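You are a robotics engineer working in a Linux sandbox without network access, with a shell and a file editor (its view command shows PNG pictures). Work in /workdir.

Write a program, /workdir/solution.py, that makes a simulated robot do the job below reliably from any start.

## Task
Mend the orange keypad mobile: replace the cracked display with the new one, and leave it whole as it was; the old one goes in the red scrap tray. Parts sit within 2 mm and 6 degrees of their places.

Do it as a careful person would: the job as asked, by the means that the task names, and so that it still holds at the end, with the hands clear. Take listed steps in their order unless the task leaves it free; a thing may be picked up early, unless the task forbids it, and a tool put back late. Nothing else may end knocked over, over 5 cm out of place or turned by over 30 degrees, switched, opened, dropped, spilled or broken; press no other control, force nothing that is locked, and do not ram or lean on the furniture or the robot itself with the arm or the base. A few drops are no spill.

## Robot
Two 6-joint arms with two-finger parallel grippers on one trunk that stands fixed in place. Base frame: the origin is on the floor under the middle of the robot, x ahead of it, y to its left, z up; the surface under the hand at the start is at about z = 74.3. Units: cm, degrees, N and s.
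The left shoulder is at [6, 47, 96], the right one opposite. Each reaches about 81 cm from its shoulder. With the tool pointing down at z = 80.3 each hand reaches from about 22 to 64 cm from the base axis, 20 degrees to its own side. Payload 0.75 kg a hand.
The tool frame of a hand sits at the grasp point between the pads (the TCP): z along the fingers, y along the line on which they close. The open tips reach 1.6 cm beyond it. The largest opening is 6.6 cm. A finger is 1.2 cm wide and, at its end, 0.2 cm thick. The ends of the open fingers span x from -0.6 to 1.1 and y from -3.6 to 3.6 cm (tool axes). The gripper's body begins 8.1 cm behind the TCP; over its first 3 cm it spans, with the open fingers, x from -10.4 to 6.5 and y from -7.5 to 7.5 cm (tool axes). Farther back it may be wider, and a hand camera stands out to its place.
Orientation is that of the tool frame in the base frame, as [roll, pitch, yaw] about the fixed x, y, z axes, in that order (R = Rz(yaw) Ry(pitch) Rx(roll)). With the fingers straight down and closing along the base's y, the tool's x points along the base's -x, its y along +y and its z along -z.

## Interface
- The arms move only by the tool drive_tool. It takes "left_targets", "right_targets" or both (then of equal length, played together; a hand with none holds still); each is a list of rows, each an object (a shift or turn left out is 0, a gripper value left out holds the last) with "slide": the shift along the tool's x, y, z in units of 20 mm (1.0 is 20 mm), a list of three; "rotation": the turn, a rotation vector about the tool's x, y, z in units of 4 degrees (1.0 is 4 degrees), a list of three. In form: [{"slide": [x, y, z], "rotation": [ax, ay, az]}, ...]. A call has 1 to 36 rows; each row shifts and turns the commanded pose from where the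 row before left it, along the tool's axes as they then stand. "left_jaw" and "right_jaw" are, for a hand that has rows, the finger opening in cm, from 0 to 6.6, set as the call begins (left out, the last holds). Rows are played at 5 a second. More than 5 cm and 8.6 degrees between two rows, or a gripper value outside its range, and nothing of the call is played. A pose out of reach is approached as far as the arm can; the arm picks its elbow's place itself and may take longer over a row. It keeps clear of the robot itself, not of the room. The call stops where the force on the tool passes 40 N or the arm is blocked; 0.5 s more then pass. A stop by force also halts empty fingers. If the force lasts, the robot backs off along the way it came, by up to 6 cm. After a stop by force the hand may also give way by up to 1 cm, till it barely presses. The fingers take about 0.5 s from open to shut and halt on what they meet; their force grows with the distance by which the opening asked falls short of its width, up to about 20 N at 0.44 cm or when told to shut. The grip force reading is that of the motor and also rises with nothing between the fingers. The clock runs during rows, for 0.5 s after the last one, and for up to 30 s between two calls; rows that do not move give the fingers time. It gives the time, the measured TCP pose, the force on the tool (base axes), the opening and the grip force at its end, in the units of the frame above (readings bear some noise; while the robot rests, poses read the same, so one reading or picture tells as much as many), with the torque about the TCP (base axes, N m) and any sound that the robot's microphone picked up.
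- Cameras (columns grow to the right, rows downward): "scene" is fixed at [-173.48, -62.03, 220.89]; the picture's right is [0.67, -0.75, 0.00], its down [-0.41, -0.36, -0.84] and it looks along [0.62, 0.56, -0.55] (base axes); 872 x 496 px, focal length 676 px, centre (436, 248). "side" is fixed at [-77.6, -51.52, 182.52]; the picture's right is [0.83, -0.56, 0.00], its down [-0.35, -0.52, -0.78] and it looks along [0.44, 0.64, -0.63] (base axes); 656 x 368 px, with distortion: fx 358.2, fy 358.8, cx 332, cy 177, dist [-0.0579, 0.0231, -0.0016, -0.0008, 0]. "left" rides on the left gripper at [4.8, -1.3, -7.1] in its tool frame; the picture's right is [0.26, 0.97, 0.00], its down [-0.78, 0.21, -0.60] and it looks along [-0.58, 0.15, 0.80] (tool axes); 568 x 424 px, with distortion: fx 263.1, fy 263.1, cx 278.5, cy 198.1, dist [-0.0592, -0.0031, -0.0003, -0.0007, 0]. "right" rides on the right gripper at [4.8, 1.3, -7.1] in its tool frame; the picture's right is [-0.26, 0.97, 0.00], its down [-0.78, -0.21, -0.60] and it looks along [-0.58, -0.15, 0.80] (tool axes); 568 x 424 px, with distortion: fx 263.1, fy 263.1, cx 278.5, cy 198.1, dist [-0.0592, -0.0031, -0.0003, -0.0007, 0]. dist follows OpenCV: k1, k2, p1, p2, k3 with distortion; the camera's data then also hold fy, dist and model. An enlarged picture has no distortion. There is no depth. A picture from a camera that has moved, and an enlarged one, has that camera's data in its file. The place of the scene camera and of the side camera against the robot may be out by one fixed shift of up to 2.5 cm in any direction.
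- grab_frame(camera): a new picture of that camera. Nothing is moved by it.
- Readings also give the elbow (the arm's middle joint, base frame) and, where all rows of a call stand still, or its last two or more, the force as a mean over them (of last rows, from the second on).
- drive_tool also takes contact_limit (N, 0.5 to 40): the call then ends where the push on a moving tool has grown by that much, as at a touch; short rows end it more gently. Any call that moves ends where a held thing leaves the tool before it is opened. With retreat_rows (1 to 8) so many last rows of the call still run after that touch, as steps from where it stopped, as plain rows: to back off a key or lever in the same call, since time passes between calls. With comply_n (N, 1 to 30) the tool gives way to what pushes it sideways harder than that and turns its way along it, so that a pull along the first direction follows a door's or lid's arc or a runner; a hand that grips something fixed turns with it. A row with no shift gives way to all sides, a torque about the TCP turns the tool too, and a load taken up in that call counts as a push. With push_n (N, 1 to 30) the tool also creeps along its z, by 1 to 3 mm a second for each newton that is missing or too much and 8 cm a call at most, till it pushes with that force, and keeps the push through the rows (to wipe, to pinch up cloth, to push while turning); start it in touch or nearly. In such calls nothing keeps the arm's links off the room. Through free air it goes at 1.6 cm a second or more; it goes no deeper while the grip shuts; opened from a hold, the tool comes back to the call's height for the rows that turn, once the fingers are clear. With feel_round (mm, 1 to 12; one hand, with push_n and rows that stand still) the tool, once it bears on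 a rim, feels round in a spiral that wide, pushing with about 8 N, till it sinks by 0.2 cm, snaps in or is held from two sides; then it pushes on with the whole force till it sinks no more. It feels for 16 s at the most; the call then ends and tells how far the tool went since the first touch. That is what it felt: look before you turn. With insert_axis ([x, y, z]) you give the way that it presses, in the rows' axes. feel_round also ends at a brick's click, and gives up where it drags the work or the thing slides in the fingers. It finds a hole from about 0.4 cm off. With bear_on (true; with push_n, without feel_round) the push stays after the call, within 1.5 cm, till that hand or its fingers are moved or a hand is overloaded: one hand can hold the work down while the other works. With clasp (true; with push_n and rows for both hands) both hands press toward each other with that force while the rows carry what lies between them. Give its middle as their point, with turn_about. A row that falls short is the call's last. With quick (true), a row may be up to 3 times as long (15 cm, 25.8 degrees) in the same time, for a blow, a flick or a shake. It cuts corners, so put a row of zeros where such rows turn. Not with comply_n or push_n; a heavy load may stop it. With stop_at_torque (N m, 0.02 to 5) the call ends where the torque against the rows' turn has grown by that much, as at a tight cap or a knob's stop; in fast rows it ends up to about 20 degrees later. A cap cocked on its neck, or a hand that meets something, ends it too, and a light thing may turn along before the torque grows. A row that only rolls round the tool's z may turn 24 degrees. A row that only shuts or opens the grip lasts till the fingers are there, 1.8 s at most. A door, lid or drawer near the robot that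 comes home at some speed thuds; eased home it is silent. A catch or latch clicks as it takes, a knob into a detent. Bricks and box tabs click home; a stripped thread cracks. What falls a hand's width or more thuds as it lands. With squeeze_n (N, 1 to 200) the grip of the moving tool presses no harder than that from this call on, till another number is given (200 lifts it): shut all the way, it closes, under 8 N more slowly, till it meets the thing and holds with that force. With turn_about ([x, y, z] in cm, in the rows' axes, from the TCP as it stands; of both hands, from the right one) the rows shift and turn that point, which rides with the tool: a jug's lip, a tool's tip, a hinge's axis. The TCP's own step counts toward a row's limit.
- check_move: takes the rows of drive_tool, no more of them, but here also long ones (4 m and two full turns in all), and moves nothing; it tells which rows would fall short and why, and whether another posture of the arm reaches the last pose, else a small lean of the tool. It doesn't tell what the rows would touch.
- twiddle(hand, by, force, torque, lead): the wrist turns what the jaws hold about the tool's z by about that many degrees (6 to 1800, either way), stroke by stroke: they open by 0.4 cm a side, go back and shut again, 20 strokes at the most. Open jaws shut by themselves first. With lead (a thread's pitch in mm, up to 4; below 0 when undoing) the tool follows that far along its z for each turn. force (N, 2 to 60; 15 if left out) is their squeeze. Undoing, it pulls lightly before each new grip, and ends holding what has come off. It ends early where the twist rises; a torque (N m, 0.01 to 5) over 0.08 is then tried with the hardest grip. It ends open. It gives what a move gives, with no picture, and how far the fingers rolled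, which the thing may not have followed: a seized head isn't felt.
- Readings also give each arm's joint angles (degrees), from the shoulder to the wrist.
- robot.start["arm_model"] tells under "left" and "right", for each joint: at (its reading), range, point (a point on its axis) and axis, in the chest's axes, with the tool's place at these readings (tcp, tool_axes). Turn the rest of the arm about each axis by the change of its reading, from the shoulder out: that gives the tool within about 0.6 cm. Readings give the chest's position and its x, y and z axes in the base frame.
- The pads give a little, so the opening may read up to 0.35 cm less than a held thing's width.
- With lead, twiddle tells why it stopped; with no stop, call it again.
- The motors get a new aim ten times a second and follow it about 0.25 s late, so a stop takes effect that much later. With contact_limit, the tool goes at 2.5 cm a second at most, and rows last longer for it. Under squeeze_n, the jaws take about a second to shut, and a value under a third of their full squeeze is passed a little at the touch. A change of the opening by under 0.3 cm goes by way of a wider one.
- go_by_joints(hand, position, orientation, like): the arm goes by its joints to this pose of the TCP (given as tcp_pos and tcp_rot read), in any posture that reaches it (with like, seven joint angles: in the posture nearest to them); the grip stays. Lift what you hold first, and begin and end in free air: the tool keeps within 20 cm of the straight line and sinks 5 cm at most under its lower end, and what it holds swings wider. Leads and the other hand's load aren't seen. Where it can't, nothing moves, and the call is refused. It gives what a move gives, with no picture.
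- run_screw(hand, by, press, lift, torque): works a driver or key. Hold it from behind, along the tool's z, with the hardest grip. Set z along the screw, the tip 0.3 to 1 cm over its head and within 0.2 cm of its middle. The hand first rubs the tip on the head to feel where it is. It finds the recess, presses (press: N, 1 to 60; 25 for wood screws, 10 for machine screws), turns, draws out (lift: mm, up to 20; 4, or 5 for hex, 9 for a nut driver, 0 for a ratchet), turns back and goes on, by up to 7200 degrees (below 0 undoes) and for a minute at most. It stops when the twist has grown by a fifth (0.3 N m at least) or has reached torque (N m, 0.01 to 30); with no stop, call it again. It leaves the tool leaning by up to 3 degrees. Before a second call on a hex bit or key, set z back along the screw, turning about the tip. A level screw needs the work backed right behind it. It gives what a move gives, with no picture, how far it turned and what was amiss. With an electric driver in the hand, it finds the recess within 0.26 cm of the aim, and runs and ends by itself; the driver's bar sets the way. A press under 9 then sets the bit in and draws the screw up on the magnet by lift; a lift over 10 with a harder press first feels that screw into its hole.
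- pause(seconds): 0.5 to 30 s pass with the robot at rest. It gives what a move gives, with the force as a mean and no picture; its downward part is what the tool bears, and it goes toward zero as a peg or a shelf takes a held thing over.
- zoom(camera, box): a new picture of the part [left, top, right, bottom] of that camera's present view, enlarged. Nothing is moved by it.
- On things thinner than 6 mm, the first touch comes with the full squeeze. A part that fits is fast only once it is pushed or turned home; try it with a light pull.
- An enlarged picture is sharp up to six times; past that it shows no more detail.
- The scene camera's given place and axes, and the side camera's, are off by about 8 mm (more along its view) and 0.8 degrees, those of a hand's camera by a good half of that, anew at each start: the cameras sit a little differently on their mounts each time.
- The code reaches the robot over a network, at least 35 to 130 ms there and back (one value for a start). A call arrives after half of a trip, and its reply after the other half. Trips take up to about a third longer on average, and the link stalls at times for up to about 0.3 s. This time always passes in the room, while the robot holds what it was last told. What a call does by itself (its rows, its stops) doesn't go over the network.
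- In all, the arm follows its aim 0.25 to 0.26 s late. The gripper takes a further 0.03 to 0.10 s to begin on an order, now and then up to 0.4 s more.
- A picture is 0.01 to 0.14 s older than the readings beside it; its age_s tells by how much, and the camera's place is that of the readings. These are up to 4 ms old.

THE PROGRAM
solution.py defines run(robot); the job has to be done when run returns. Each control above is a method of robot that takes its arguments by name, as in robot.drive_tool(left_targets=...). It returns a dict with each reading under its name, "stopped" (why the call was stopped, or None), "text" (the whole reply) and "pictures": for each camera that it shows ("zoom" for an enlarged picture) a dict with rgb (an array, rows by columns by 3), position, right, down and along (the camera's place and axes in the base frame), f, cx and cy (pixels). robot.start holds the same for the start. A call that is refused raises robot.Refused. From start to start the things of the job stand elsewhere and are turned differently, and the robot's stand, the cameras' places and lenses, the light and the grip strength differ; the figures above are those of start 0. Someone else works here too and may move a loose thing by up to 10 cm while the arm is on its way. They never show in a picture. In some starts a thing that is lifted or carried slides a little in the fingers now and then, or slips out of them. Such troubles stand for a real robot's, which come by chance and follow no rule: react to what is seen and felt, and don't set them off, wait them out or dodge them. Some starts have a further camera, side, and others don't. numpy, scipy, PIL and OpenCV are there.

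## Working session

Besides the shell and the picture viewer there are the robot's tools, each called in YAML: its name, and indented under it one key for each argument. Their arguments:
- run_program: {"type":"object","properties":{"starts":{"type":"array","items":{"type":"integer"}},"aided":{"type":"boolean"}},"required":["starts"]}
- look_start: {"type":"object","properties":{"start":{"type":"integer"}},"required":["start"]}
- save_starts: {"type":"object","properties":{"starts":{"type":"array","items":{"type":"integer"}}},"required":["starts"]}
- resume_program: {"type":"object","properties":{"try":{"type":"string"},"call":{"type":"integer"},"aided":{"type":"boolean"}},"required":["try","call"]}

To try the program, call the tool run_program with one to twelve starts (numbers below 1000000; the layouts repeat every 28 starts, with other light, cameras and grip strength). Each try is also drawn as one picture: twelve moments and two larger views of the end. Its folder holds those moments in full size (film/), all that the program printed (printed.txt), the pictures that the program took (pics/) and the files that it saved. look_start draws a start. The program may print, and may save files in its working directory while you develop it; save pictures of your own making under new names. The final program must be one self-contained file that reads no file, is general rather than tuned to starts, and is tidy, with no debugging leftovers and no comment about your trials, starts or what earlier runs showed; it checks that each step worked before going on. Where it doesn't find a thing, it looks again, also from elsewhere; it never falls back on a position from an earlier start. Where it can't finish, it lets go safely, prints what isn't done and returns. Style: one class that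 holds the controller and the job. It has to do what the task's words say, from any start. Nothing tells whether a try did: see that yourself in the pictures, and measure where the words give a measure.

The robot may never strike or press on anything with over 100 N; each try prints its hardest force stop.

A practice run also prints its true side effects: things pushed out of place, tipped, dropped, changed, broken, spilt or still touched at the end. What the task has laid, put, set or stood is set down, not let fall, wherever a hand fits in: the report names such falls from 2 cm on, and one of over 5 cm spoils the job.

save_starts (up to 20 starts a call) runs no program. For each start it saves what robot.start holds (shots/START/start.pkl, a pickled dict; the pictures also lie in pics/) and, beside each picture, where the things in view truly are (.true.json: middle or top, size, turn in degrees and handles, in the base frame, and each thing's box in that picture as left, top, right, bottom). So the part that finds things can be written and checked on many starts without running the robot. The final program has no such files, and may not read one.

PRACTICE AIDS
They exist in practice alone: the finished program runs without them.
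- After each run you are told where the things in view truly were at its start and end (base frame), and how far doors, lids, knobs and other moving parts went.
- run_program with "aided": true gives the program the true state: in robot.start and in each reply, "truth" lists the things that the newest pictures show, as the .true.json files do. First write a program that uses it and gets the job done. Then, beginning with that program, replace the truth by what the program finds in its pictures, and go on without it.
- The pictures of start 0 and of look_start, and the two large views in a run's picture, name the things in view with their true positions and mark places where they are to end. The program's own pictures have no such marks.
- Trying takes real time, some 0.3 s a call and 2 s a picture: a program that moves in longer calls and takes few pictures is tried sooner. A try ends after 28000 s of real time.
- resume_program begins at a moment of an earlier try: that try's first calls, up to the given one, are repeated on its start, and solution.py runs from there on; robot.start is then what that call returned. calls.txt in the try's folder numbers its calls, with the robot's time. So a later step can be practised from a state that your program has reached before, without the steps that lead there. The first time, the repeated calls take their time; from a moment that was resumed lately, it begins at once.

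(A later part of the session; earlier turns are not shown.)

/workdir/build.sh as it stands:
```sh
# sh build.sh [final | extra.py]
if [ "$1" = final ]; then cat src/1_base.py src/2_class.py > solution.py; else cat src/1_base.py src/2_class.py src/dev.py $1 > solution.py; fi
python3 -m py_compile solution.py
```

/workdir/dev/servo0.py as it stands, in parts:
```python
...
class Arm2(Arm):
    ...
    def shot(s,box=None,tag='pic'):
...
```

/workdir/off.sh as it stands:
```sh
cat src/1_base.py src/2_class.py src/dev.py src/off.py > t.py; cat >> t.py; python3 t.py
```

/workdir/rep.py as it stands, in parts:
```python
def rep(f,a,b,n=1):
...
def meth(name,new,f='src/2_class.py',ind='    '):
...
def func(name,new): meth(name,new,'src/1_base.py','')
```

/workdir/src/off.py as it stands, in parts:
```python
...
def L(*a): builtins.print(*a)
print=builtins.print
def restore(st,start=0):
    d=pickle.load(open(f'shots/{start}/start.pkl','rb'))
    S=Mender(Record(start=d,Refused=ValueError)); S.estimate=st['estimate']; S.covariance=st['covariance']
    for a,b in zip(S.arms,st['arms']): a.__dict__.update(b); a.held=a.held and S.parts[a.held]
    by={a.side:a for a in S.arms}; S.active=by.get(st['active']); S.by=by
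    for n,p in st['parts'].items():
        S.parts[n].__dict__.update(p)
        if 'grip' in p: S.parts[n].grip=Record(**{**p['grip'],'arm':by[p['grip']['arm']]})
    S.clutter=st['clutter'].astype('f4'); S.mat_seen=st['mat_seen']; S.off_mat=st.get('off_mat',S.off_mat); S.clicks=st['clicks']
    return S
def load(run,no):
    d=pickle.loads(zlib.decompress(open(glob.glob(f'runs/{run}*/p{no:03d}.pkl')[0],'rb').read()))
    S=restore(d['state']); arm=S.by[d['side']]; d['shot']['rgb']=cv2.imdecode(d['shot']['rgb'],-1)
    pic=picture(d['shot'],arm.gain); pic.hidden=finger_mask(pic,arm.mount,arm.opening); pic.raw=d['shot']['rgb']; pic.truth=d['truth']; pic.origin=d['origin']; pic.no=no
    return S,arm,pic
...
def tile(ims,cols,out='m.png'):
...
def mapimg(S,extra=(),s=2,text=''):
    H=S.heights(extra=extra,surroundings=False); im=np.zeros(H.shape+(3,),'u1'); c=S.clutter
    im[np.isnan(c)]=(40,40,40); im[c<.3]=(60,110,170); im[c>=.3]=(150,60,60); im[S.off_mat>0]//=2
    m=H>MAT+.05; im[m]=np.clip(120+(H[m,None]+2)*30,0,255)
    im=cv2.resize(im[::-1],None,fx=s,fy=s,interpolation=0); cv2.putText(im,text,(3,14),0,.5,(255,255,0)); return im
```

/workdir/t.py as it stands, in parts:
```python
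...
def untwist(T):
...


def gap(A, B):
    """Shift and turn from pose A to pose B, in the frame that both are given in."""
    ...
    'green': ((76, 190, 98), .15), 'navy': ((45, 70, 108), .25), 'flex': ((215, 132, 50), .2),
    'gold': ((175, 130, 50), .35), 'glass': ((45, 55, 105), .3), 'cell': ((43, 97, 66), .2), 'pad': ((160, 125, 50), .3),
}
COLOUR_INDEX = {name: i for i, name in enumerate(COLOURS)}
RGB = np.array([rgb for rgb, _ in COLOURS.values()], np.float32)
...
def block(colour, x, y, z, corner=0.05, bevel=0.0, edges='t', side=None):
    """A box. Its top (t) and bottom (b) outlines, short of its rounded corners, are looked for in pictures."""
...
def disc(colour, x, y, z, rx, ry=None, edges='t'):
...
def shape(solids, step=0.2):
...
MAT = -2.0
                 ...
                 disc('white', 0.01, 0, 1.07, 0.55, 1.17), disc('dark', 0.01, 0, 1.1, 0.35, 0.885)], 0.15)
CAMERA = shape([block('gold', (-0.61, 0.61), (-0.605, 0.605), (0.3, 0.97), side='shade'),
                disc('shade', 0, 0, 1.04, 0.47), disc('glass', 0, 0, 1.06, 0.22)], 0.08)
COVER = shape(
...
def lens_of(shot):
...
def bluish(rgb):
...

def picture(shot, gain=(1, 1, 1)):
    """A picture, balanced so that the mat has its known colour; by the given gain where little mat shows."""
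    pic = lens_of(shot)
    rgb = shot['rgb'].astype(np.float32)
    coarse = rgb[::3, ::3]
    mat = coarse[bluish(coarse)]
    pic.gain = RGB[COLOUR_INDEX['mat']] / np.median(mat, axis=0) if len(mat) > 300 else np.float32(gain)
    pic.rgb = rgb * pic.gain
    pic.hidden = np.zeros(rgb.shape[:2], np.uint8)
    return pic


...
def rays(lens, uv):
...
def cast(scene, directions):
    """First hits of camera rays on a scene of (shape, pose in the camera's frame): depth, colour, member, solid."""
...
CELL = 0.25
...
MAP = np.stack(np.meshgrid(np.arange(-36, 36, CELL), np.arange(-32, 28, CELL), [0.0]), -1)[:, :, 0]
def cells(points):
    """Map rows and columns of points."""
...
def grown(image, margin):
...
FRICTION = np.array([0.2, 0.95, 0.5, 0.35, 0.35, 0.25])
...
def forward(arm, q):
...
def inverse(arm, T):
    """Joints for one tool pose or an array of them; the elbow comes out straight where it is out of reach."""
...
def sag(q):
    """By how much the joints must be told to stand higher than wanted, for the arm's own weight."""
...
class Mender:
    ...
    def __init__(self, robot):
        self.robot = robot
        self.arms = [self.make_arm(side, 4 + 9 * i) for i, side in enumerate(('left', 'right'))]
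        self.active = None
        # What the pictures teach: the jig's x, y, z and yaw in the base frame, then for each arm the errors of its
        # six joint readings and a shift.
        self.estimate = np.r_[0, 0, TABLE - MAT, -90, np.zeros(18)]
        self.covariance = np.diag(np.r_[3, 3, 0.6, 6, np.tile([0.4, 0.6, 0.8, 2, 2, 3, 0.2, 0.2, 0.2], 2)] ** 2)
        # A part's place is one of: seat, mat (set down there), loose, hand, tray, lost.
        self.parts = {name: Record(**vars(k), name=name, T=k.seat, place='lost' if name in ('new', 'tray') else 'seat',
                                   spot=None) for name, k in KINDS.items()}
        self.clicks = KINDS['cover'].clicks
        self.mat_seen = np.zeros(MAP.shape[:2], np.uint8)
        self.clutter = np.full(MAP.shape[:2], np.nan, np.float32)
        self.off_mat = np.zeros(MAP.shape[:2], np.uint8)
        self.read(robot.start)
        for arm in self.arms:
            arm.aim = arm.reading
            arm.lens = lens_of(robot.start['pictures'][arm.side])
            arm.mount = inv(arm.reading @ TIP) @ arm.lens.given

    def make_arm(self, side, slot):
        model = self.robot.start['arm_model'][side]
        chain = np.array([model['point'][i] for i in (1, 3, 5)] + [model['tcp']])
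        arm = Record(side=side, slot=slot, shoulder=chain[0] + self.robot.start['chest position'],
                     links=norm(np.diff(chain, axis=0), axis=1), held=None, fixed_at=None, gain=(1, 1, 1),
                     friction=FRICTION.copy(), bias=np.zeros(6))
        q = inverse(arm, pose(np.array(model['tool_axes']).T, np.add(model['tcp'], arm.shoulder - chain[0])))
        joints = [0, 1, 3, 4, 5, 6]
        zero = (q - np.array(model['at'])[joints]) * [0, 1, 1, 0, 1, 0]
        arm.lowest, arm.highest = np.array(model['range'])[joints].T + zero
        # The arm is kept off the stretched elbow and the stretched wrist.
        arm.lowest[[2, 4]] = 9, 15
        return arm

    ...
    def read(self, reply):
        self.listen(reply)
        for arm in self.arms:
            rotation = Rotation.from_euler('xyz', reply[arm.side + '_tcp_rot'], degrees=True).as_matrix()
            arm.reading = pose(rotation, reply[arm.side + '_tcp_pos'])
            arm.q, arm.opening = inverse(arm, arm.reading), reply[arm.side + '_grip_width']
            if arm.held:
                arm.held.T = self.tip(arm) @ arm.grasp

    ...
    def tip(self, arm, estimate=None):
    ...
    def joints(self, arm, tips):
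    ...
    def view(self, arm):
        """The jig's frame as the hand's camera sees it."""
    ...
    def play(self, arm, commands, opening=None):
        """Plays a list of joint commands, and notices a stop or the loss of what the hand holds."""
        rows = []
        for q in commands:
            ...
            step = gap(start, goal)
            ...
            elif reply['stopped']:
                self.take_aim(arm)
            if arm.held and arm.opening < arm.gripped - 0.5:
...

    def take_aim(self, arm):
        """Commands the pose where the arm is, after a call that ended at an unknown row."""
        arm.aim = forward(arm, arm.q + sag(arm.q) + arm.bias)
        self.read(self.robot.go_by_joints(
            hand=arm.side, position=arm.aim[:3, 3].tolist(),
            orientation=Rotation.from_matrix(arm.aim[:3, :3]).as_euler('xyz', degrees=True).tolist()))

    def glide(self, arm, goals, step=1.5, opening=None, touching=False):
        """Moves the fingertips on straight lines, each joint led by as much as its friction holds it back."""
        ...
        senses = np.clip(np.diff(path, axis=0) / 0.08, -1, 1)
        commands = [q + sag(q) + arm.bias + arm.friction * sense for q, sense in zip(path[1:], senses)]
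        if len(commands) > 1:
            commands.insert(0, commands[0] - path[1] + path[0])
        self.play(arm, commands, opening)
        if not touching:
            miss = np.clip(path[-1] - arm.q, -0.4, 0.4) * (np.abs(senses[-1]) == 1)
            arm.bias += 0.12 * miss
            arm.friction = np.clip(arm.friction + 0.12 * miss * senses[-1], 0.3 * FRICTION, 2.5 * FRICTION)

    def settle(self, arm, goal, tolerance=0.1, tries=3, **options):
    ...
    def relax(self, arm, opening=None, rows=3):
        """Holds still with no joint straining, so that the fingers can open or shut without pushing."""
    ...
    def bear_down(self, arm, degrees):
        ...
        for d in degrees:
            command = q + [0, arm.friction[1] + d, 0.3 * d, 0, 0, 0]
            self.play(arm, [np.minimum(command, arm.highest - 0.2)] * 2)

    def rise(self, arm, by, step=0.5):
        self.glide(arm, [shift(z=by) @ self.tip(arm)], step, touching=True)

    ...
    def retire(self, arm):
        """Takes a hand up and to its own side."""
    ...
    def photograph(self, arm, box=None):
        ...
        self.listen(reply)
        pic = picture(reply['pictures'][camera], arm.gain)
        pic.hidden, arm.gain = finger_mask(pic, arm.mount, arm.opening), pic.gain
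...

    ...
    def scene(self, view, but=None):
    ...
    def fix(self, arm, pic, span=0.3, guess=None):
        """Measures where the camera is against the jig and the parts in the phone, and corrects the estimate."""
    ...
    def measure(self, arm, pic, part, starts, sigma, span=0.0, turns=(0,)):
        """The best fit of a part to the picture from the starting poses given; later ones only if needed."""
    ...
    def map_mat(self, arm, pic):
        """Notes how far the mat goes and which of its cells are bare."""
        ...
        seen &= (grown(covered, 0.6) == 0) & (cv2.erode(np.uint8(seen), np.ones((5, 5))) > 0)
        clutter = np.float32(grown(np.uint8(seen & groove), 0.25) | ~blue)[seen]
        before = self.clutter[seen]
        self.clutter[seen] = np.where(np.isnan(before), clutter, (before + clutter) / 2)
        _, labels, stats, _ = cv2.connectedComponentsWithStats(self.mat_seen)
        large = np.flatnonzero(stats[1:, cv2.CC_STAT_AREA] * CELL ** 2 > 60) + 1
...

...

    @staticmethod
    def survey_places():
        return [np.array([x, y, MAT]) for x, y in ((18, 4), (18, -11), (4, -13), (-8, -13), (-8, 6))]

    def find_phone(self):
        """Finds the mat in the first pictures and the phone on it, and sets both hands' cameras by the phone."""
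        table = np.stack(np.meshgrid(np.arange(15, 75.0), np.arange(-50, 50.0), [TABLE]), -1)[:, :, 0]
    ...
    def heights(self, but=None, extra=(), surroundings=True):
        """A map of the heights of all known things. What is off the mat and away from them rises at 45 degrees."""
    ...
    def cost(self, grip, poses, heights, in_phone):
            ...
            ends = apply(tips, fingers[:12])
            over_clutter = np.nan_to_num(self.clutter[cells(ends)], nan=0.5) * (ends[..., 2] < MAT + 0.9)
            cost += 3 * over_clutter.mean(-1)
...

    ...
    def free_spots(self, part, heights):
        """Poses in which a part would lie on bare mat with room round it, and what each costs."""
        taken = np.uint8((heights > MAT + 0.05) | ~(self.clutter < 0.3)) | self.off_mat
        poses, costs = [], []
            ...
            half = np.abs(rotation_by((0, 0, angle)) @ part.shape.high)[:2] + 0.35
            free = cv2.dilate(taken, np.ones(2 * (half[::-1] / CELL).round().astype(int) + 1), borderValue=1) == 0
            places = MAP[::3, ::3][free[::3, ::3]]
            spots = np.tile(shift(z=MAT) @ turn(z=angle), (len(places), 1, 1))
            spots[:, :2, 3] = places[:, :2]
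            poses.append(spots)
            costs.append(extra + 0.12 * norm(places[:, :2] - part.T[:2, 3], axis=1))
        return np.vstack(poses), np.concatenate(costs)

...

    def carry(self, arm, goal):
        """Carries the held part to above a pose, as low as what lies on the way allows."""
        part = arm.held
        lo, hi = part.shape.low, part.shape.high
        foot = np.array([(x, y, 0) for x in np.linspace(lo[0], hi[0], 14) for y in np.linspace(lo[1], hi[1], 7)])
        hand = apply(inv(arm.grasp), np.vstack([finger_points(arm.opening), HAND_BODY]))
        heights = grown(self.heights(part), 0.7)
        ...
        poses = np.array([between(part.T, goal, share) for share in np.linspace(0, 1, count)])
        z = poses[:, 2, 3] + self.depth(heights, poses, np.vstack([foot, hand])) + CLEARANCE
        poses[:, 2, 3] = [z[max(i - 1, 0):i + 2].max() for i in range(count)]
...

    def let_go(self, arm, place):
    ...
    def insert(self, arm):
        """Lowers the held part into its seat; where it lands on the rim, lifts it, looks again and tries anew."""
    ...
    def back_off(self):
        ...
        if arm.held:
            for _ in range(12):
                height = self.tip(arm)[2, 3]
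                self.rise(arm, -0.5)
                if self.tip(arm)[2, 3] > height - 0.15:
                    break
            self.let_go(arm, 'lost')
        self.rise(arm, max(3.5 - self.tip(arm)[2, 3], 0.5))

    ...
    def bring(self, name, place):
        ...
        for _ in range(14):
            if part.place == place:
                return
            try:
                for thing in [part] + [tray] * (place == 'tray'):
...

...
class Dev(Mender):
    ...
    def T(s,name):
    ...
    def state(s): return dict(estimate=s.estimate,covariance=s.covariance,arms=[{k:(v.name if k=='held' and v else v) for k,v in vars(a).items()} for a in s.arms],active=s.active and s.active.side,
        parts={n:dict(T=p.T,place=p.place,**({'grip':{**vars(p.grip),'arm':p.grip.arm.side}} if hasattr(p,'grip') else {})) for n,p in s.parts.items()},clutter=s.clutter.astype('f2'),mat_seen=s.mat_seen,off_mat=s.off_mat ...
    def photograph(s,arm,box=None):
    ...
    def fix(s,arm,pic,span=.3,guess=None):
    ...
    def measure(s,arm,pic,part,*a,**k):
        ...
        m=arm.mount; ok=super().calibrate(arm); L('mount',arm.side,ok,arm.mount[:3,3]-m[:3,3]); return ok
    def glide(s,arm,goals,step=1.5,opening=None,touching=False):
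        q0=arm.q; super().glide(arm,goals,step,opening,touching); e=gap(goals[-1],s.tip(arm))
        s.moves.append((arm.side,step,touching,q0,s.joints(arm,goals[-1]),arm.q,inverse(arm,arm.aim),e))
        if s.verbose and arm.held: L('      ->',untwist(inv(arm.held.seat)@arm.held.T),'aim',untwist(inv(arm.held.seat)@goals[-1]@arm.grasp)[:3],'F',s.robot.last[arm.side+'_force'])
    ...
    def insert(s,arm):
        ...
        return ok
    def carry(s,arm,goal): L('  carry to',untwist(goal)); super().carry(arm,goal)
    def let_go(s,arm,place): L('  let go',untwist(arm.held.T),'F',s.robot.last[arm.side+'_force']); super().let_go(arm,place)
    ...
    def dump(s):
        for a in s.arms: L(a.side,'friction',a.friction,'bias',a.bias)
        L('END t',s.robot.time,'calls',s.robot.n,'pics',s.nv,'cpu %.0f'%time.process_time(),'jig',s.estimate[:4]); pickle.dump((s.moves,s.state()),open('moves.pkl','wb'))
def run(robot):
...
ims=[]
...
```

View /workdir/m.png

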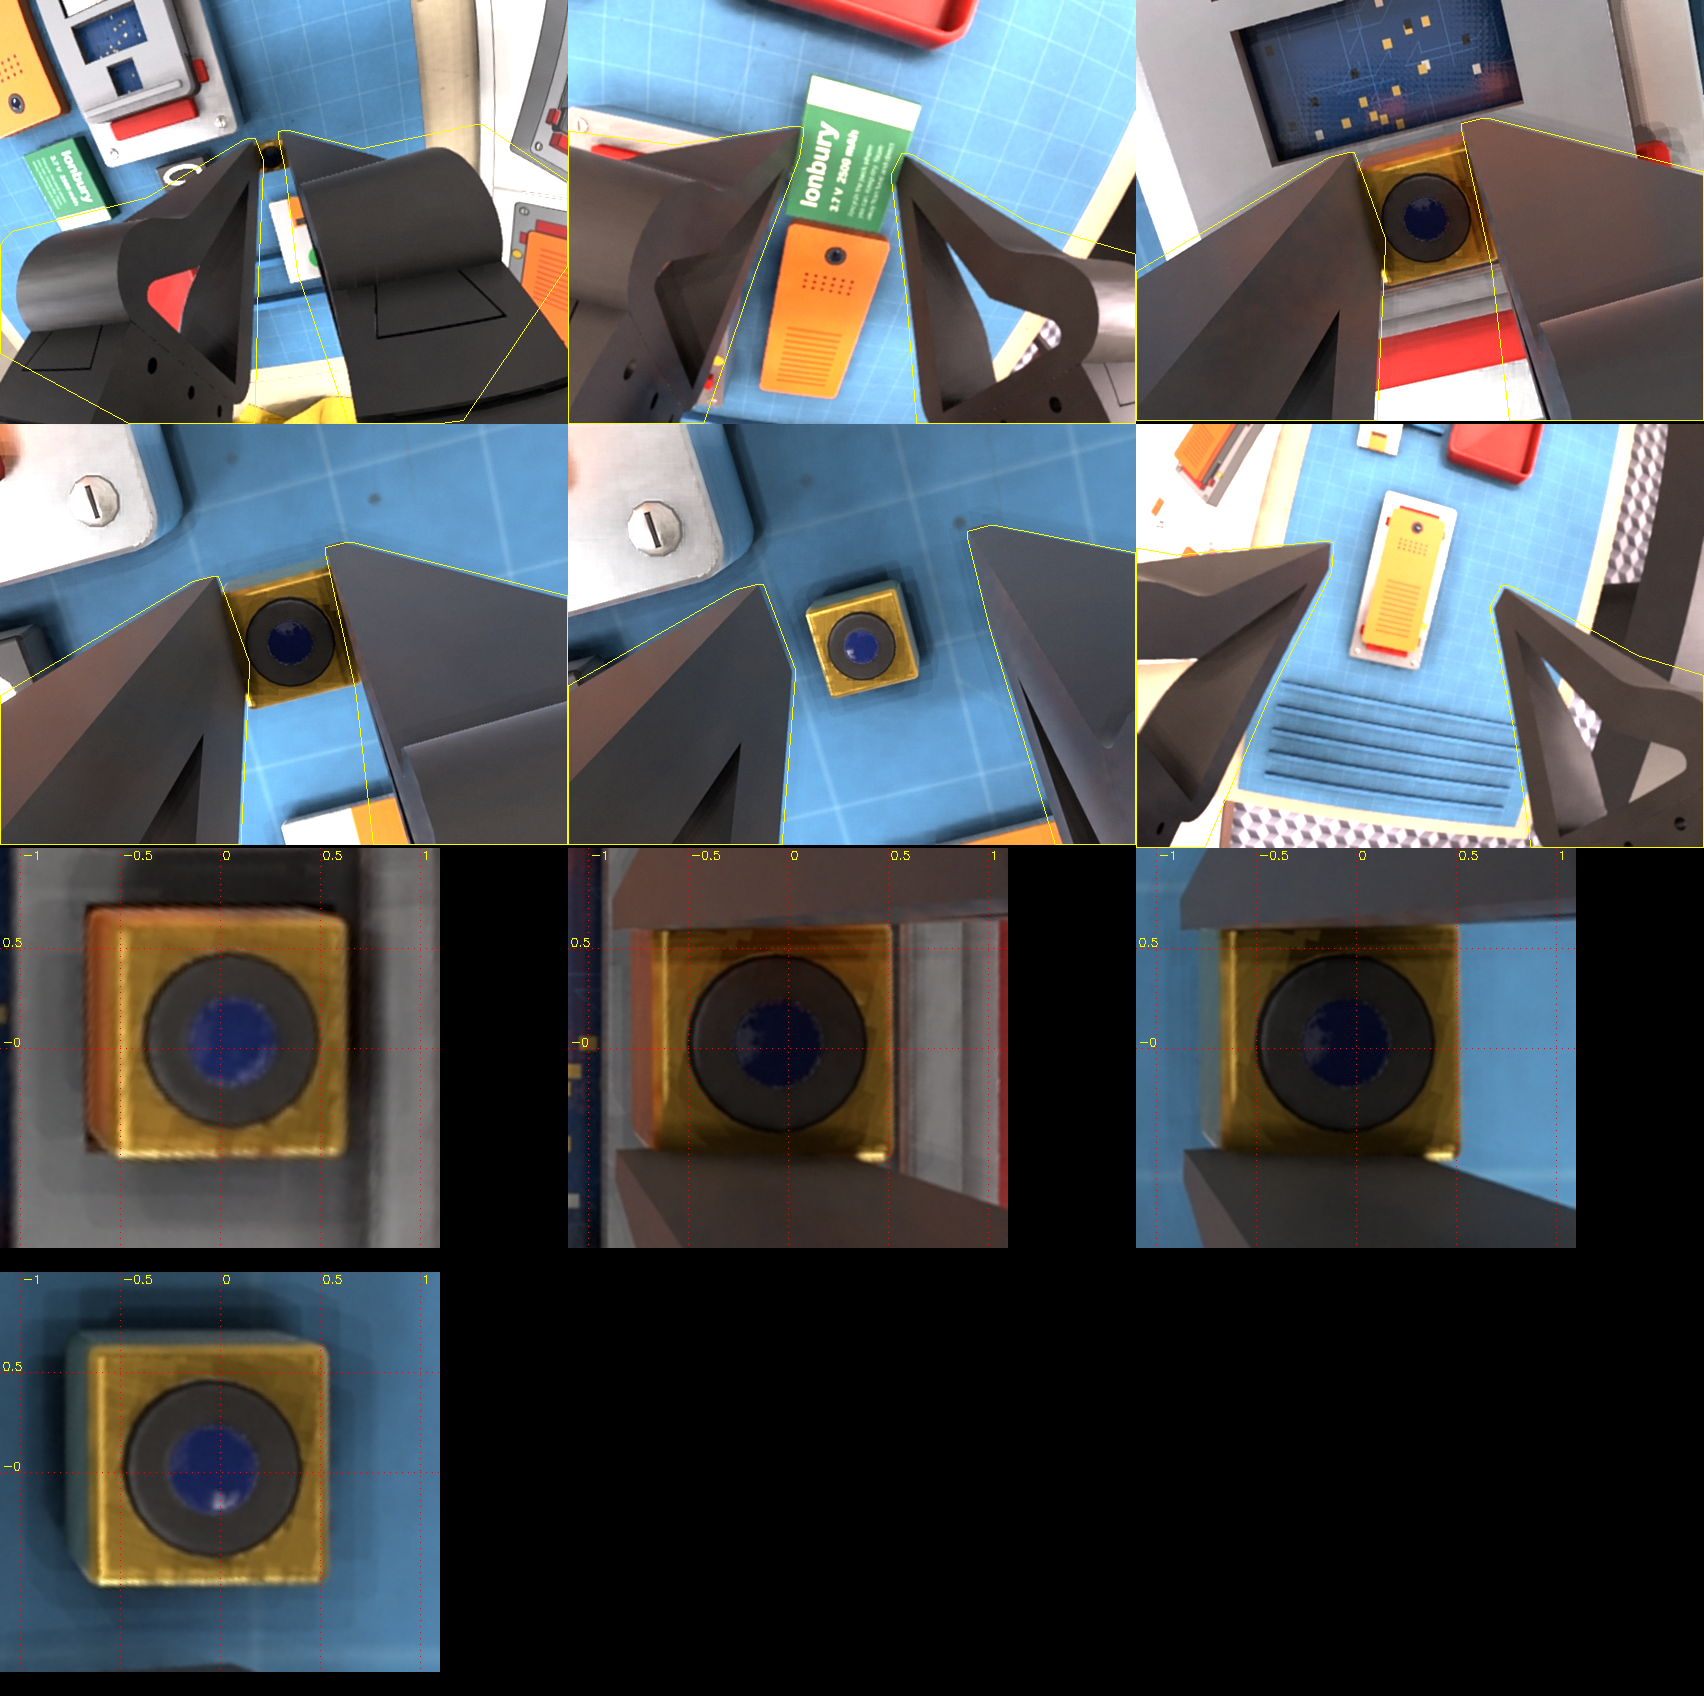

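```bash
cd /workdir && python3 - <<'E'
from rep import *
rep(1,"disc('shade', 0, 0, 1.04, 0.47)","disc('shade', 0, 0, 1.04, 0.435)")
rep(1,"'gold': ((175, 130, 50), .35), 'glass': ((45, 55, 105), .3),","'gold': ((160, 122, 42), .55), 'glass': ((30, 40, 95), .5),")
rep(1,"(0.3, 0.97), side='shade'),\n                disc","(0.3, 0.97)),\n                disc")
func('picture','''
def picture(shot, gain=(1, 1, 1), scene=()):
    """A picture, balanced so that the mat has its known colour; by the given gain where little mat shows."""
    pic = lens_of(shot)
    rgb = shot['rgb'].astype(np.float32)
    uv = np.stack(np.meshgrid(*(np.arange(0.0, n, 6) for n in pic.size)), -1).reshape(-1, 2)
    coarse = rgb[::6, ::6].reshape(-1, 3)
    mat = coarse[bluish(coarse) & (cast(scene, rays(pic, uv))[1] <= COLOUR_INDEX['mat'])]
    pic.gain = RGB[COLOUR_INDEX['mat']] / np.median(mat, axis=0) if len(mat) > 200 else np.float32(gain)
    pic.rgb = rgb * pic.gain
    pic.hidden = np.zeros(rgb.shape[:2], np.uint8)
    return pic
''')
rep(2,"pic = picture(reply['pictures'][camera], arm.gain)","pic = picture(reply['pictures'][camera], arm.gain, self.scene(self.view(arm)))")
rep(2,"""            arm.aim = arm.reading
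            arm.lens""","""            arm.lens""")
rep(2,"arm.q, arm.opening = inverse(arm, arm.reading), reply[arm.side + '_grip_width']","arm.q, arm.opening = inverse(arm, arm.reading), reply[arm.side + '_grip_width']\n            arm.angles = list(reply[arm.side + '_joint angles'])")
meth('take_aim','''
    def take_aim(self, arm):
        """Commands the pose where the arm is, so that it is known from where the next rows go on."""
        arm.aim = forward(arm, arm.q + sag(arm.q))
        self.read(self.robot.go_by_joints(
            hand=arm.side, position=arm.aim[:3, 3].tolist(), like=arm.angles,
            orientation=Rotation.from_matrix(arm.aim[:3, :3]).as_euler('xyz', degrees=True).tolist()))
''')
rep(2,"""        for arm in self.arms:
            self.retire(arm)
        for arm in self.arms:
            for target""","""        for arm in self.arms:
            self.take_aim(arm)
            self.retire(arm)
        for arm in self.arms:
            for target""")
rep(2,"def glide(self, arm, goals, step=1.5, opening=None, touching=False):","def glide(self, arm, goals, step=1.5, opening=None, extra=0.0):")
rep(2,"""        commands = [q + sag(q) + arm.bias + arm.friction * sense for q, sense in zip(path[1:], senses)]
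        if len(commands) > 1:
            commands.insert(0, commands[0] - path[1] + path[0])
        self.play(arm, commands, opening)
        if not touching:
            miss = np.clip(path[-1] - arm.q, -0.4, 0.4) * (np.abs(senses[-1]) == 1)
            arm.bias += 0.12 * miss
            arm.friction = np.clip(arm.friction + 0.12 * miss * senses[-1], 0.3 * FRICTION, 2.5 * FRICTION)
""","""        commands = [q + sag(q) + (FRICTION + extra) * sense for q, sense in zip(path[1:], senses)]
        if len(commands) > 1:
            commands.insert(0, commands[0] - path[1] + path[0])
        self.play(arm, commands, opening)
""")
meth('settle','''
    def settle(self, arm, goal, tolerance=0.1, tries=3, opening=None):
        """Moves slowly to a pose till it is reached; a joint that stays behind is led farther the next time."""
        extra = np.zeros(6)
        for _ in range(tries):
            sense = np.sign(self.joints(arm, goal) - arm.q)
            self.glide(arm, [goal], 0.5, opening, extra)
            miss = gap(self.tip(arm), goal)
            if norm(miss[:2]) < tolerance and abs(miss[2]) < 1.5 * tolerance and abs(miss[5]) < 0.6:
                break
            behind = (self.joints(arm, goal) - arm.q) * sense
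            extra = np.where(behind > 0, np.minimum(extra + 0.6 * behind, 0.6 * FRICTION), 0)
        return miss
''')
rep(2,", touching=True","",0)
rep(2," + arm.bias","",0)
rep(2,"arm.friction[1]","FRICTION[1]")
rep(2,""", gain=(1, 1, 1),
                     friction=FRICTION.copy(), bias=np.zeros(6))""",""", gain=(1, 1, 1))""")
rep(3,"def glide(s,arm,goals,step=1.5,opening=None,touching=False):","def glide(s,arm,goals,step=1.5,opening=None,extra=0.):")
rep(3,"super().glide(arm,goals,step,opening,touching)","super().glide(arm,goals,step,opening,extra)")
rep(3,"s.moves.append((arm.side,step,touching,","s.moves.append((arm.side,step,bool(arm.held),")
rep(3,"        for a in s.arms: L(a.side,'friction',a.friction,'bias',a.bias)\n","")
rep(3,"clutter=s.clutter.astype('f2'),","ribs=s.ribs.astype('f2'),clutter=s.clutter.astype('f2'),")
# maps
rep(2,"""        self.clutter = np.full(MAP.shape[:2], np.nan, np.float32)
""","""        self.ribs, self.clutter = np.full((2, *MAP.shape[:2]), np.nan, np.float32)
""")
rep(2,"""        clutter = np.float32(grown(np.uint8(seen & groove), 0.25) | ~blue)[seen]
        before = self.clutter[seen]
        self.clutter[seen] = np.where(np.isnan(before), clutter, (before + clutter) / 2)
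""","""        layers = [(self.clutter, ~blue)]
        if self.tip(arm)[2, 3] > 7:
            layers.append((self.ribs, grown(np.uint8(seen & groove & blue), 0.25)))
        for layer, now in layers:
            layer[seen] = np.where(np.isnan(layer), now, (layer + now) / 2)[seen]
        self.clutter[(covered > 0) & (self.heights(surroundings=False) > MAT)] = 0
""")
rep(2,"over_clutter = np.nan_to_num(self.clutter[cells(ends)], nan=0.5) * (ends[..., 2] < MAT + 0.9)","over_clutter = self.roughness()[cells(ends)] * (ends[..., 2] < MAT + 0.9)")
rep(2,"""    @staticmethod
    def depth(""","""    def roughness(self):
        \"\"\"For each map cell, how likely it is that a rib or a foreign thing lies there.\"\"\"
        return np.nan_to_num(np.fmax(self.ribs, self.clutter), nan=0.5)

    @staticmethod
    def depth(""")
rep(2,"taken = np.uint8((heights > MAT + 0.05) | ~(self.clutter < 0.3)) | self.off_mat","taken = np.uint8((heights > MAT + 0.05) | (self.roughness() > 0.3)) | self.off_mat\n        room = cv2.distanceTransform(np.uint8(heights < MAT + 0.05), cv2.DIST_L2, 3) * CELL")
rep(2,"""            free = cv2.dilate(taken, np.ones(2 * (half[::-1] / CELL).round().astype(int) + 1), borderValue=1) == 0
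            places = MAP[::3, ::3][free[::3, ::3]]
""","""            footprint = np.ones(2 * (half[::-1] / CELL).round().astype(int) + 1)
            free = cv2.dilate(taken, footprint, borderValue=1)[::3, ::3] == 0
            places, tight = MAP[::3, ::3][free], np.maximum(1.2 - cv2.erode(room, footprint)[::3, ::3][free], 0)
""")
rep(2,"costs.append(extra + 0.12 * norm(places[:, :2] - part.T[:2, 3], axis=1))","costs.append(extra + 0.7 * tight + 0.12 * norm(places[:, :2] - part.T[:2, 3], axis=1))")
rep(2,"""            for _ in range(12):
                height = self.tip(arm)[2, 3]
                self.rise(arm, -0.5)
                if self.tip(arm)[2, 3] > height - 0.15:
                    break
            self.let_go(arm, 'lost')""","""            part = arm.held
            self.rise(arm, self.depth(self.heights(part), part.T, self.underside(part)) - 0.1)
            self.let_go(arm, 'lost')""")
rep(2,"""        lo, hi = part.shape.low, part.shape.high
        foot = np.array([(x, y, 0) for x in np.linspace(lo[0], hi[0], 14) for y in np.linspace(lo[1], hi[1], 7)])
        hand""","""        hand""")
rep(2,"np.vstack([foot, hand])","np.vstack([self.underside(part), hand])")
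rep(2,"""    def carry(self, arm, goal):""","""    @staticmethod
    def underside(part):
        lo, hi = part.shape.low, part.shape.high
        return np.array([(x, y, 0) for x in np.linspace(lo[0], hi[0], 14) for y in np.linspace(lo[1], hi[1], 7)])

    def carry(self, arm, goal):""")
rep(2,"""        self.settle(arm, goal)
        self.relax(arm, 0, 5)""","""        if abs(self.settle(arm, goal, tries=4)[2]) > 0.3:
            raise RuntimeError(f'the fingers do not get down to the {part.title}')
        self.relax(arm, 0, 5)""")
rep(2,"""            if part.place == place:
                return
            try:""","""            if part.place == place or place == 'mat' and part.place == 'loose' and part.T[2, 3] < MAT + 0.3:
                return
            try:""")
rep(3,"    def carry(s,arm,goal)","""    def relax(s,arm,opening=None,rows=3):
        super().relax(arm,opening,rows)
        if opening==0: L('  shut w',arm.opening,'tip',s.tip(arm)[:3,3])
    def settle(s,arm,goal,*a,**k):
        n=len(s.moves); m=super().settle(arm,goal,*a,**k); L('     settle',len(s.moves)-n,-m[[0,1,2,5]]); return m
    def carry(s,arm,goal)""")
E
sed -i "s/S.clutter=st\['clutter'\].astype('f4');/S.clutter=st['clutter'].astype('f4'); S.ribs=st.get('ribs',st['clutter']*np.nan).astype('f4');/; s/pic=picture(d\['shot'\],arm.gain)/pic=picture(d['shot'],arm.gain,S.scene(S.view(arm)))/; s/c=S.clutter$/c=np.fmax(S.clutter,S.ribs)/" src/off.py
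sh off.sh <<'E'
ribs=clutter=None; ims=[]
for no in (9,12,13,14,15,18,23,30,35,40,41,42):
    S,arm,pic=load('024',no)
    if ribs is None: ribs,clutter=np.full((2,*MAP.shape[:2]),np.nan,'f4'); ms=S.mat_seen
    S.ribs,S.clutter,S.mat_seen=ribs,clutter,ms
    S.fix(arm,pic,.8); S.map_mat(arm,pic)
    if no in (15,18,35,42): ims.append(mapimg(S,text=str(no)))
tile(ims,2)
for no in (34,36,37):
    S,arm,pic=load('024',no); p=S.parts['camera']; f=S.measure(arm,pic,p,[p.T],(.15,.05,.1,1,3,1)); print(no,pic.gain,f.share,f.count,f.colours,untwist(inv(p.T)@f.pose))
E
```

```text
34 [2.11 2.71 2.43] 0.7640449438202247 68 0.651058554649353 [-0.06  0.01 -0.15 -0.07  1.52 -0.05]
36 [1.33 1.4  1.4 ] 0.9325842696629213 83 0.6273117661476135 [-0.1   0.01 -0.12 -0.23  3.09  0.36]
37 [1.54 1.6  1.6 ] 0.8627450980392157 88 0.660224199295044 [-0.09  0.01 -0.12  0.    3.4   0.08]
```

View /workdir/m.png

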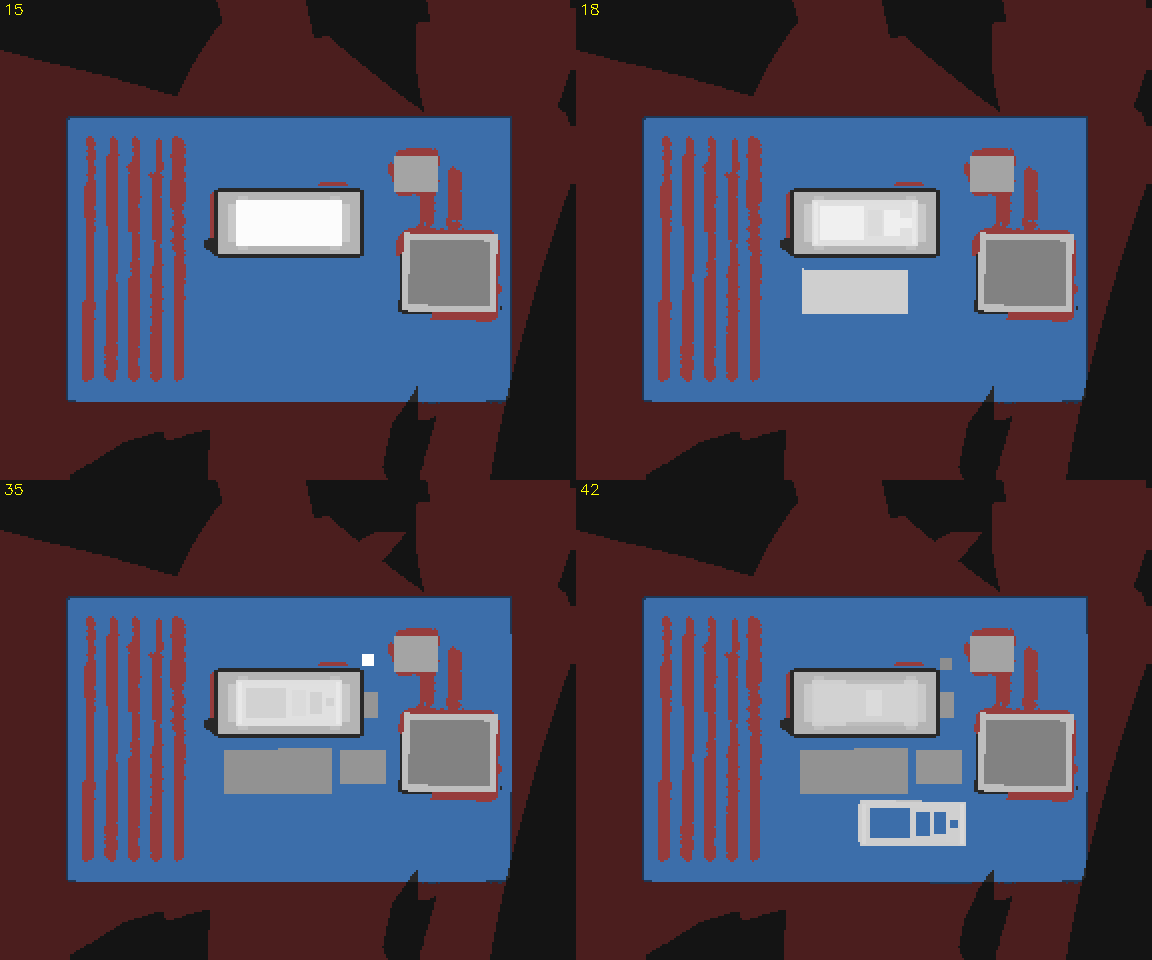

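```bash
cd /workdir && python3 - <<'E'
from rep import *
rep(1,"block('gold', (-0.61, 0.61), (-0.605, 0.605), (0.3, 0.97))","block('gold', (-0.6, 0.6), (-0.6, 0.6), (0.3, 0.97))")
rep(1,"disc('shade', 0, 0, 1.04, 0.435), disc('glass', 0, 0, 1.06, 0.22)","disc('shade', 0, 0, 1.01, 0.43), disc('glass', 0, 0, 1.03, 0.215)")
E
sh build.sh
```

```text
(no output)
```

run_program:
  starts: [0]
  aided: true

```text
start 0: the program ran to its end; ended at 599 s after 397 calls; force stops 0; side effects: none; picture: runs/025_start0/film.png
truly, at the start (base frame, cm): new display middle [51.1, -11.9, 75.1], turned -89.0 degrees; front shell middle [45.0, 4.0, 76.9], turned -90.0 degrees; grey middle frame middle [45.0, 4.0, 77.3], turned -90.0 degrees; orange back cover middle [45.0, 4.0, 78.2], turned -90.0 degrees; red scrap tray top [38.8, -16.1, 74.7], turned 89.0 degrees; red scrap tray middle [38.8, -16.1, 75.5], turned 89.0 degrees; white spray pump middle [28.5, -34.3, 78.7], turned -90.0 degrees; yellow cloth middle [46.0, -37.5, 75.5]; phone repair leaflet middle [71.2, -4.8, 87.3], turned -91.0 degrees
truly, at the end (base frame, cm): new display middle [45.0, 0.8, 76.9], turned -90.0 degrees; blue main board middle [45.0, 4.0, 77.4], turned -90.0 degrees; green phone battery middle [37.3, -6.1, 74.8], turned -90.0 degrees; black speaker box middle [43.7, -7.2, 74.8], turned -90.0 degrees; camera module middle [45.0, -1.2, 78.0], turned -90.0 degrees; front shell middle [45.0, 4.0, 76.9], turned -90.0 degrees; grey middle frame middle [45.0, 4.0, 77.3], turned -90.0 degrees; orange back cover middle [36.3, 5.4, 74.7], turned -90.0 degrees; cracked display middle [38.6, -16.2, 75.0], turned -91.0 degrees; red scrap tray top [38.6, -16.1, 74.7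], turned 89.0 degrees; white spray pump middle [28.5, -34.3, 78.7], turned -90.0 degrees; yellow cloth middle [46.0, -37.5, 75.5]; red scrap tray middle [38.6, -16.1, 75.5], turned 89.0 degrees
Trying again: the camera module is not to be seen in its seat.
Trying again: the camera module is not where it was.
Trying again: there is no way to move the camera module.
Trying again: there is no way to move the camera module.
Trying again: the fingers do not get down to the camera module.
Trying again: the camera module is not to be seen in its seat.
Trying again: there is no way to move the camera module.
Trying again: there is no way to move the camera module.
Trying again: the fingers do not get down to the camera module.
Trying again: the fingers do not get down to the camera module.
Trying again: the fingers do not get down to the camera module.
Not finished: the camera module could not be brought to the seat. Not in place: back cover, battery, speaker, camera module.
```

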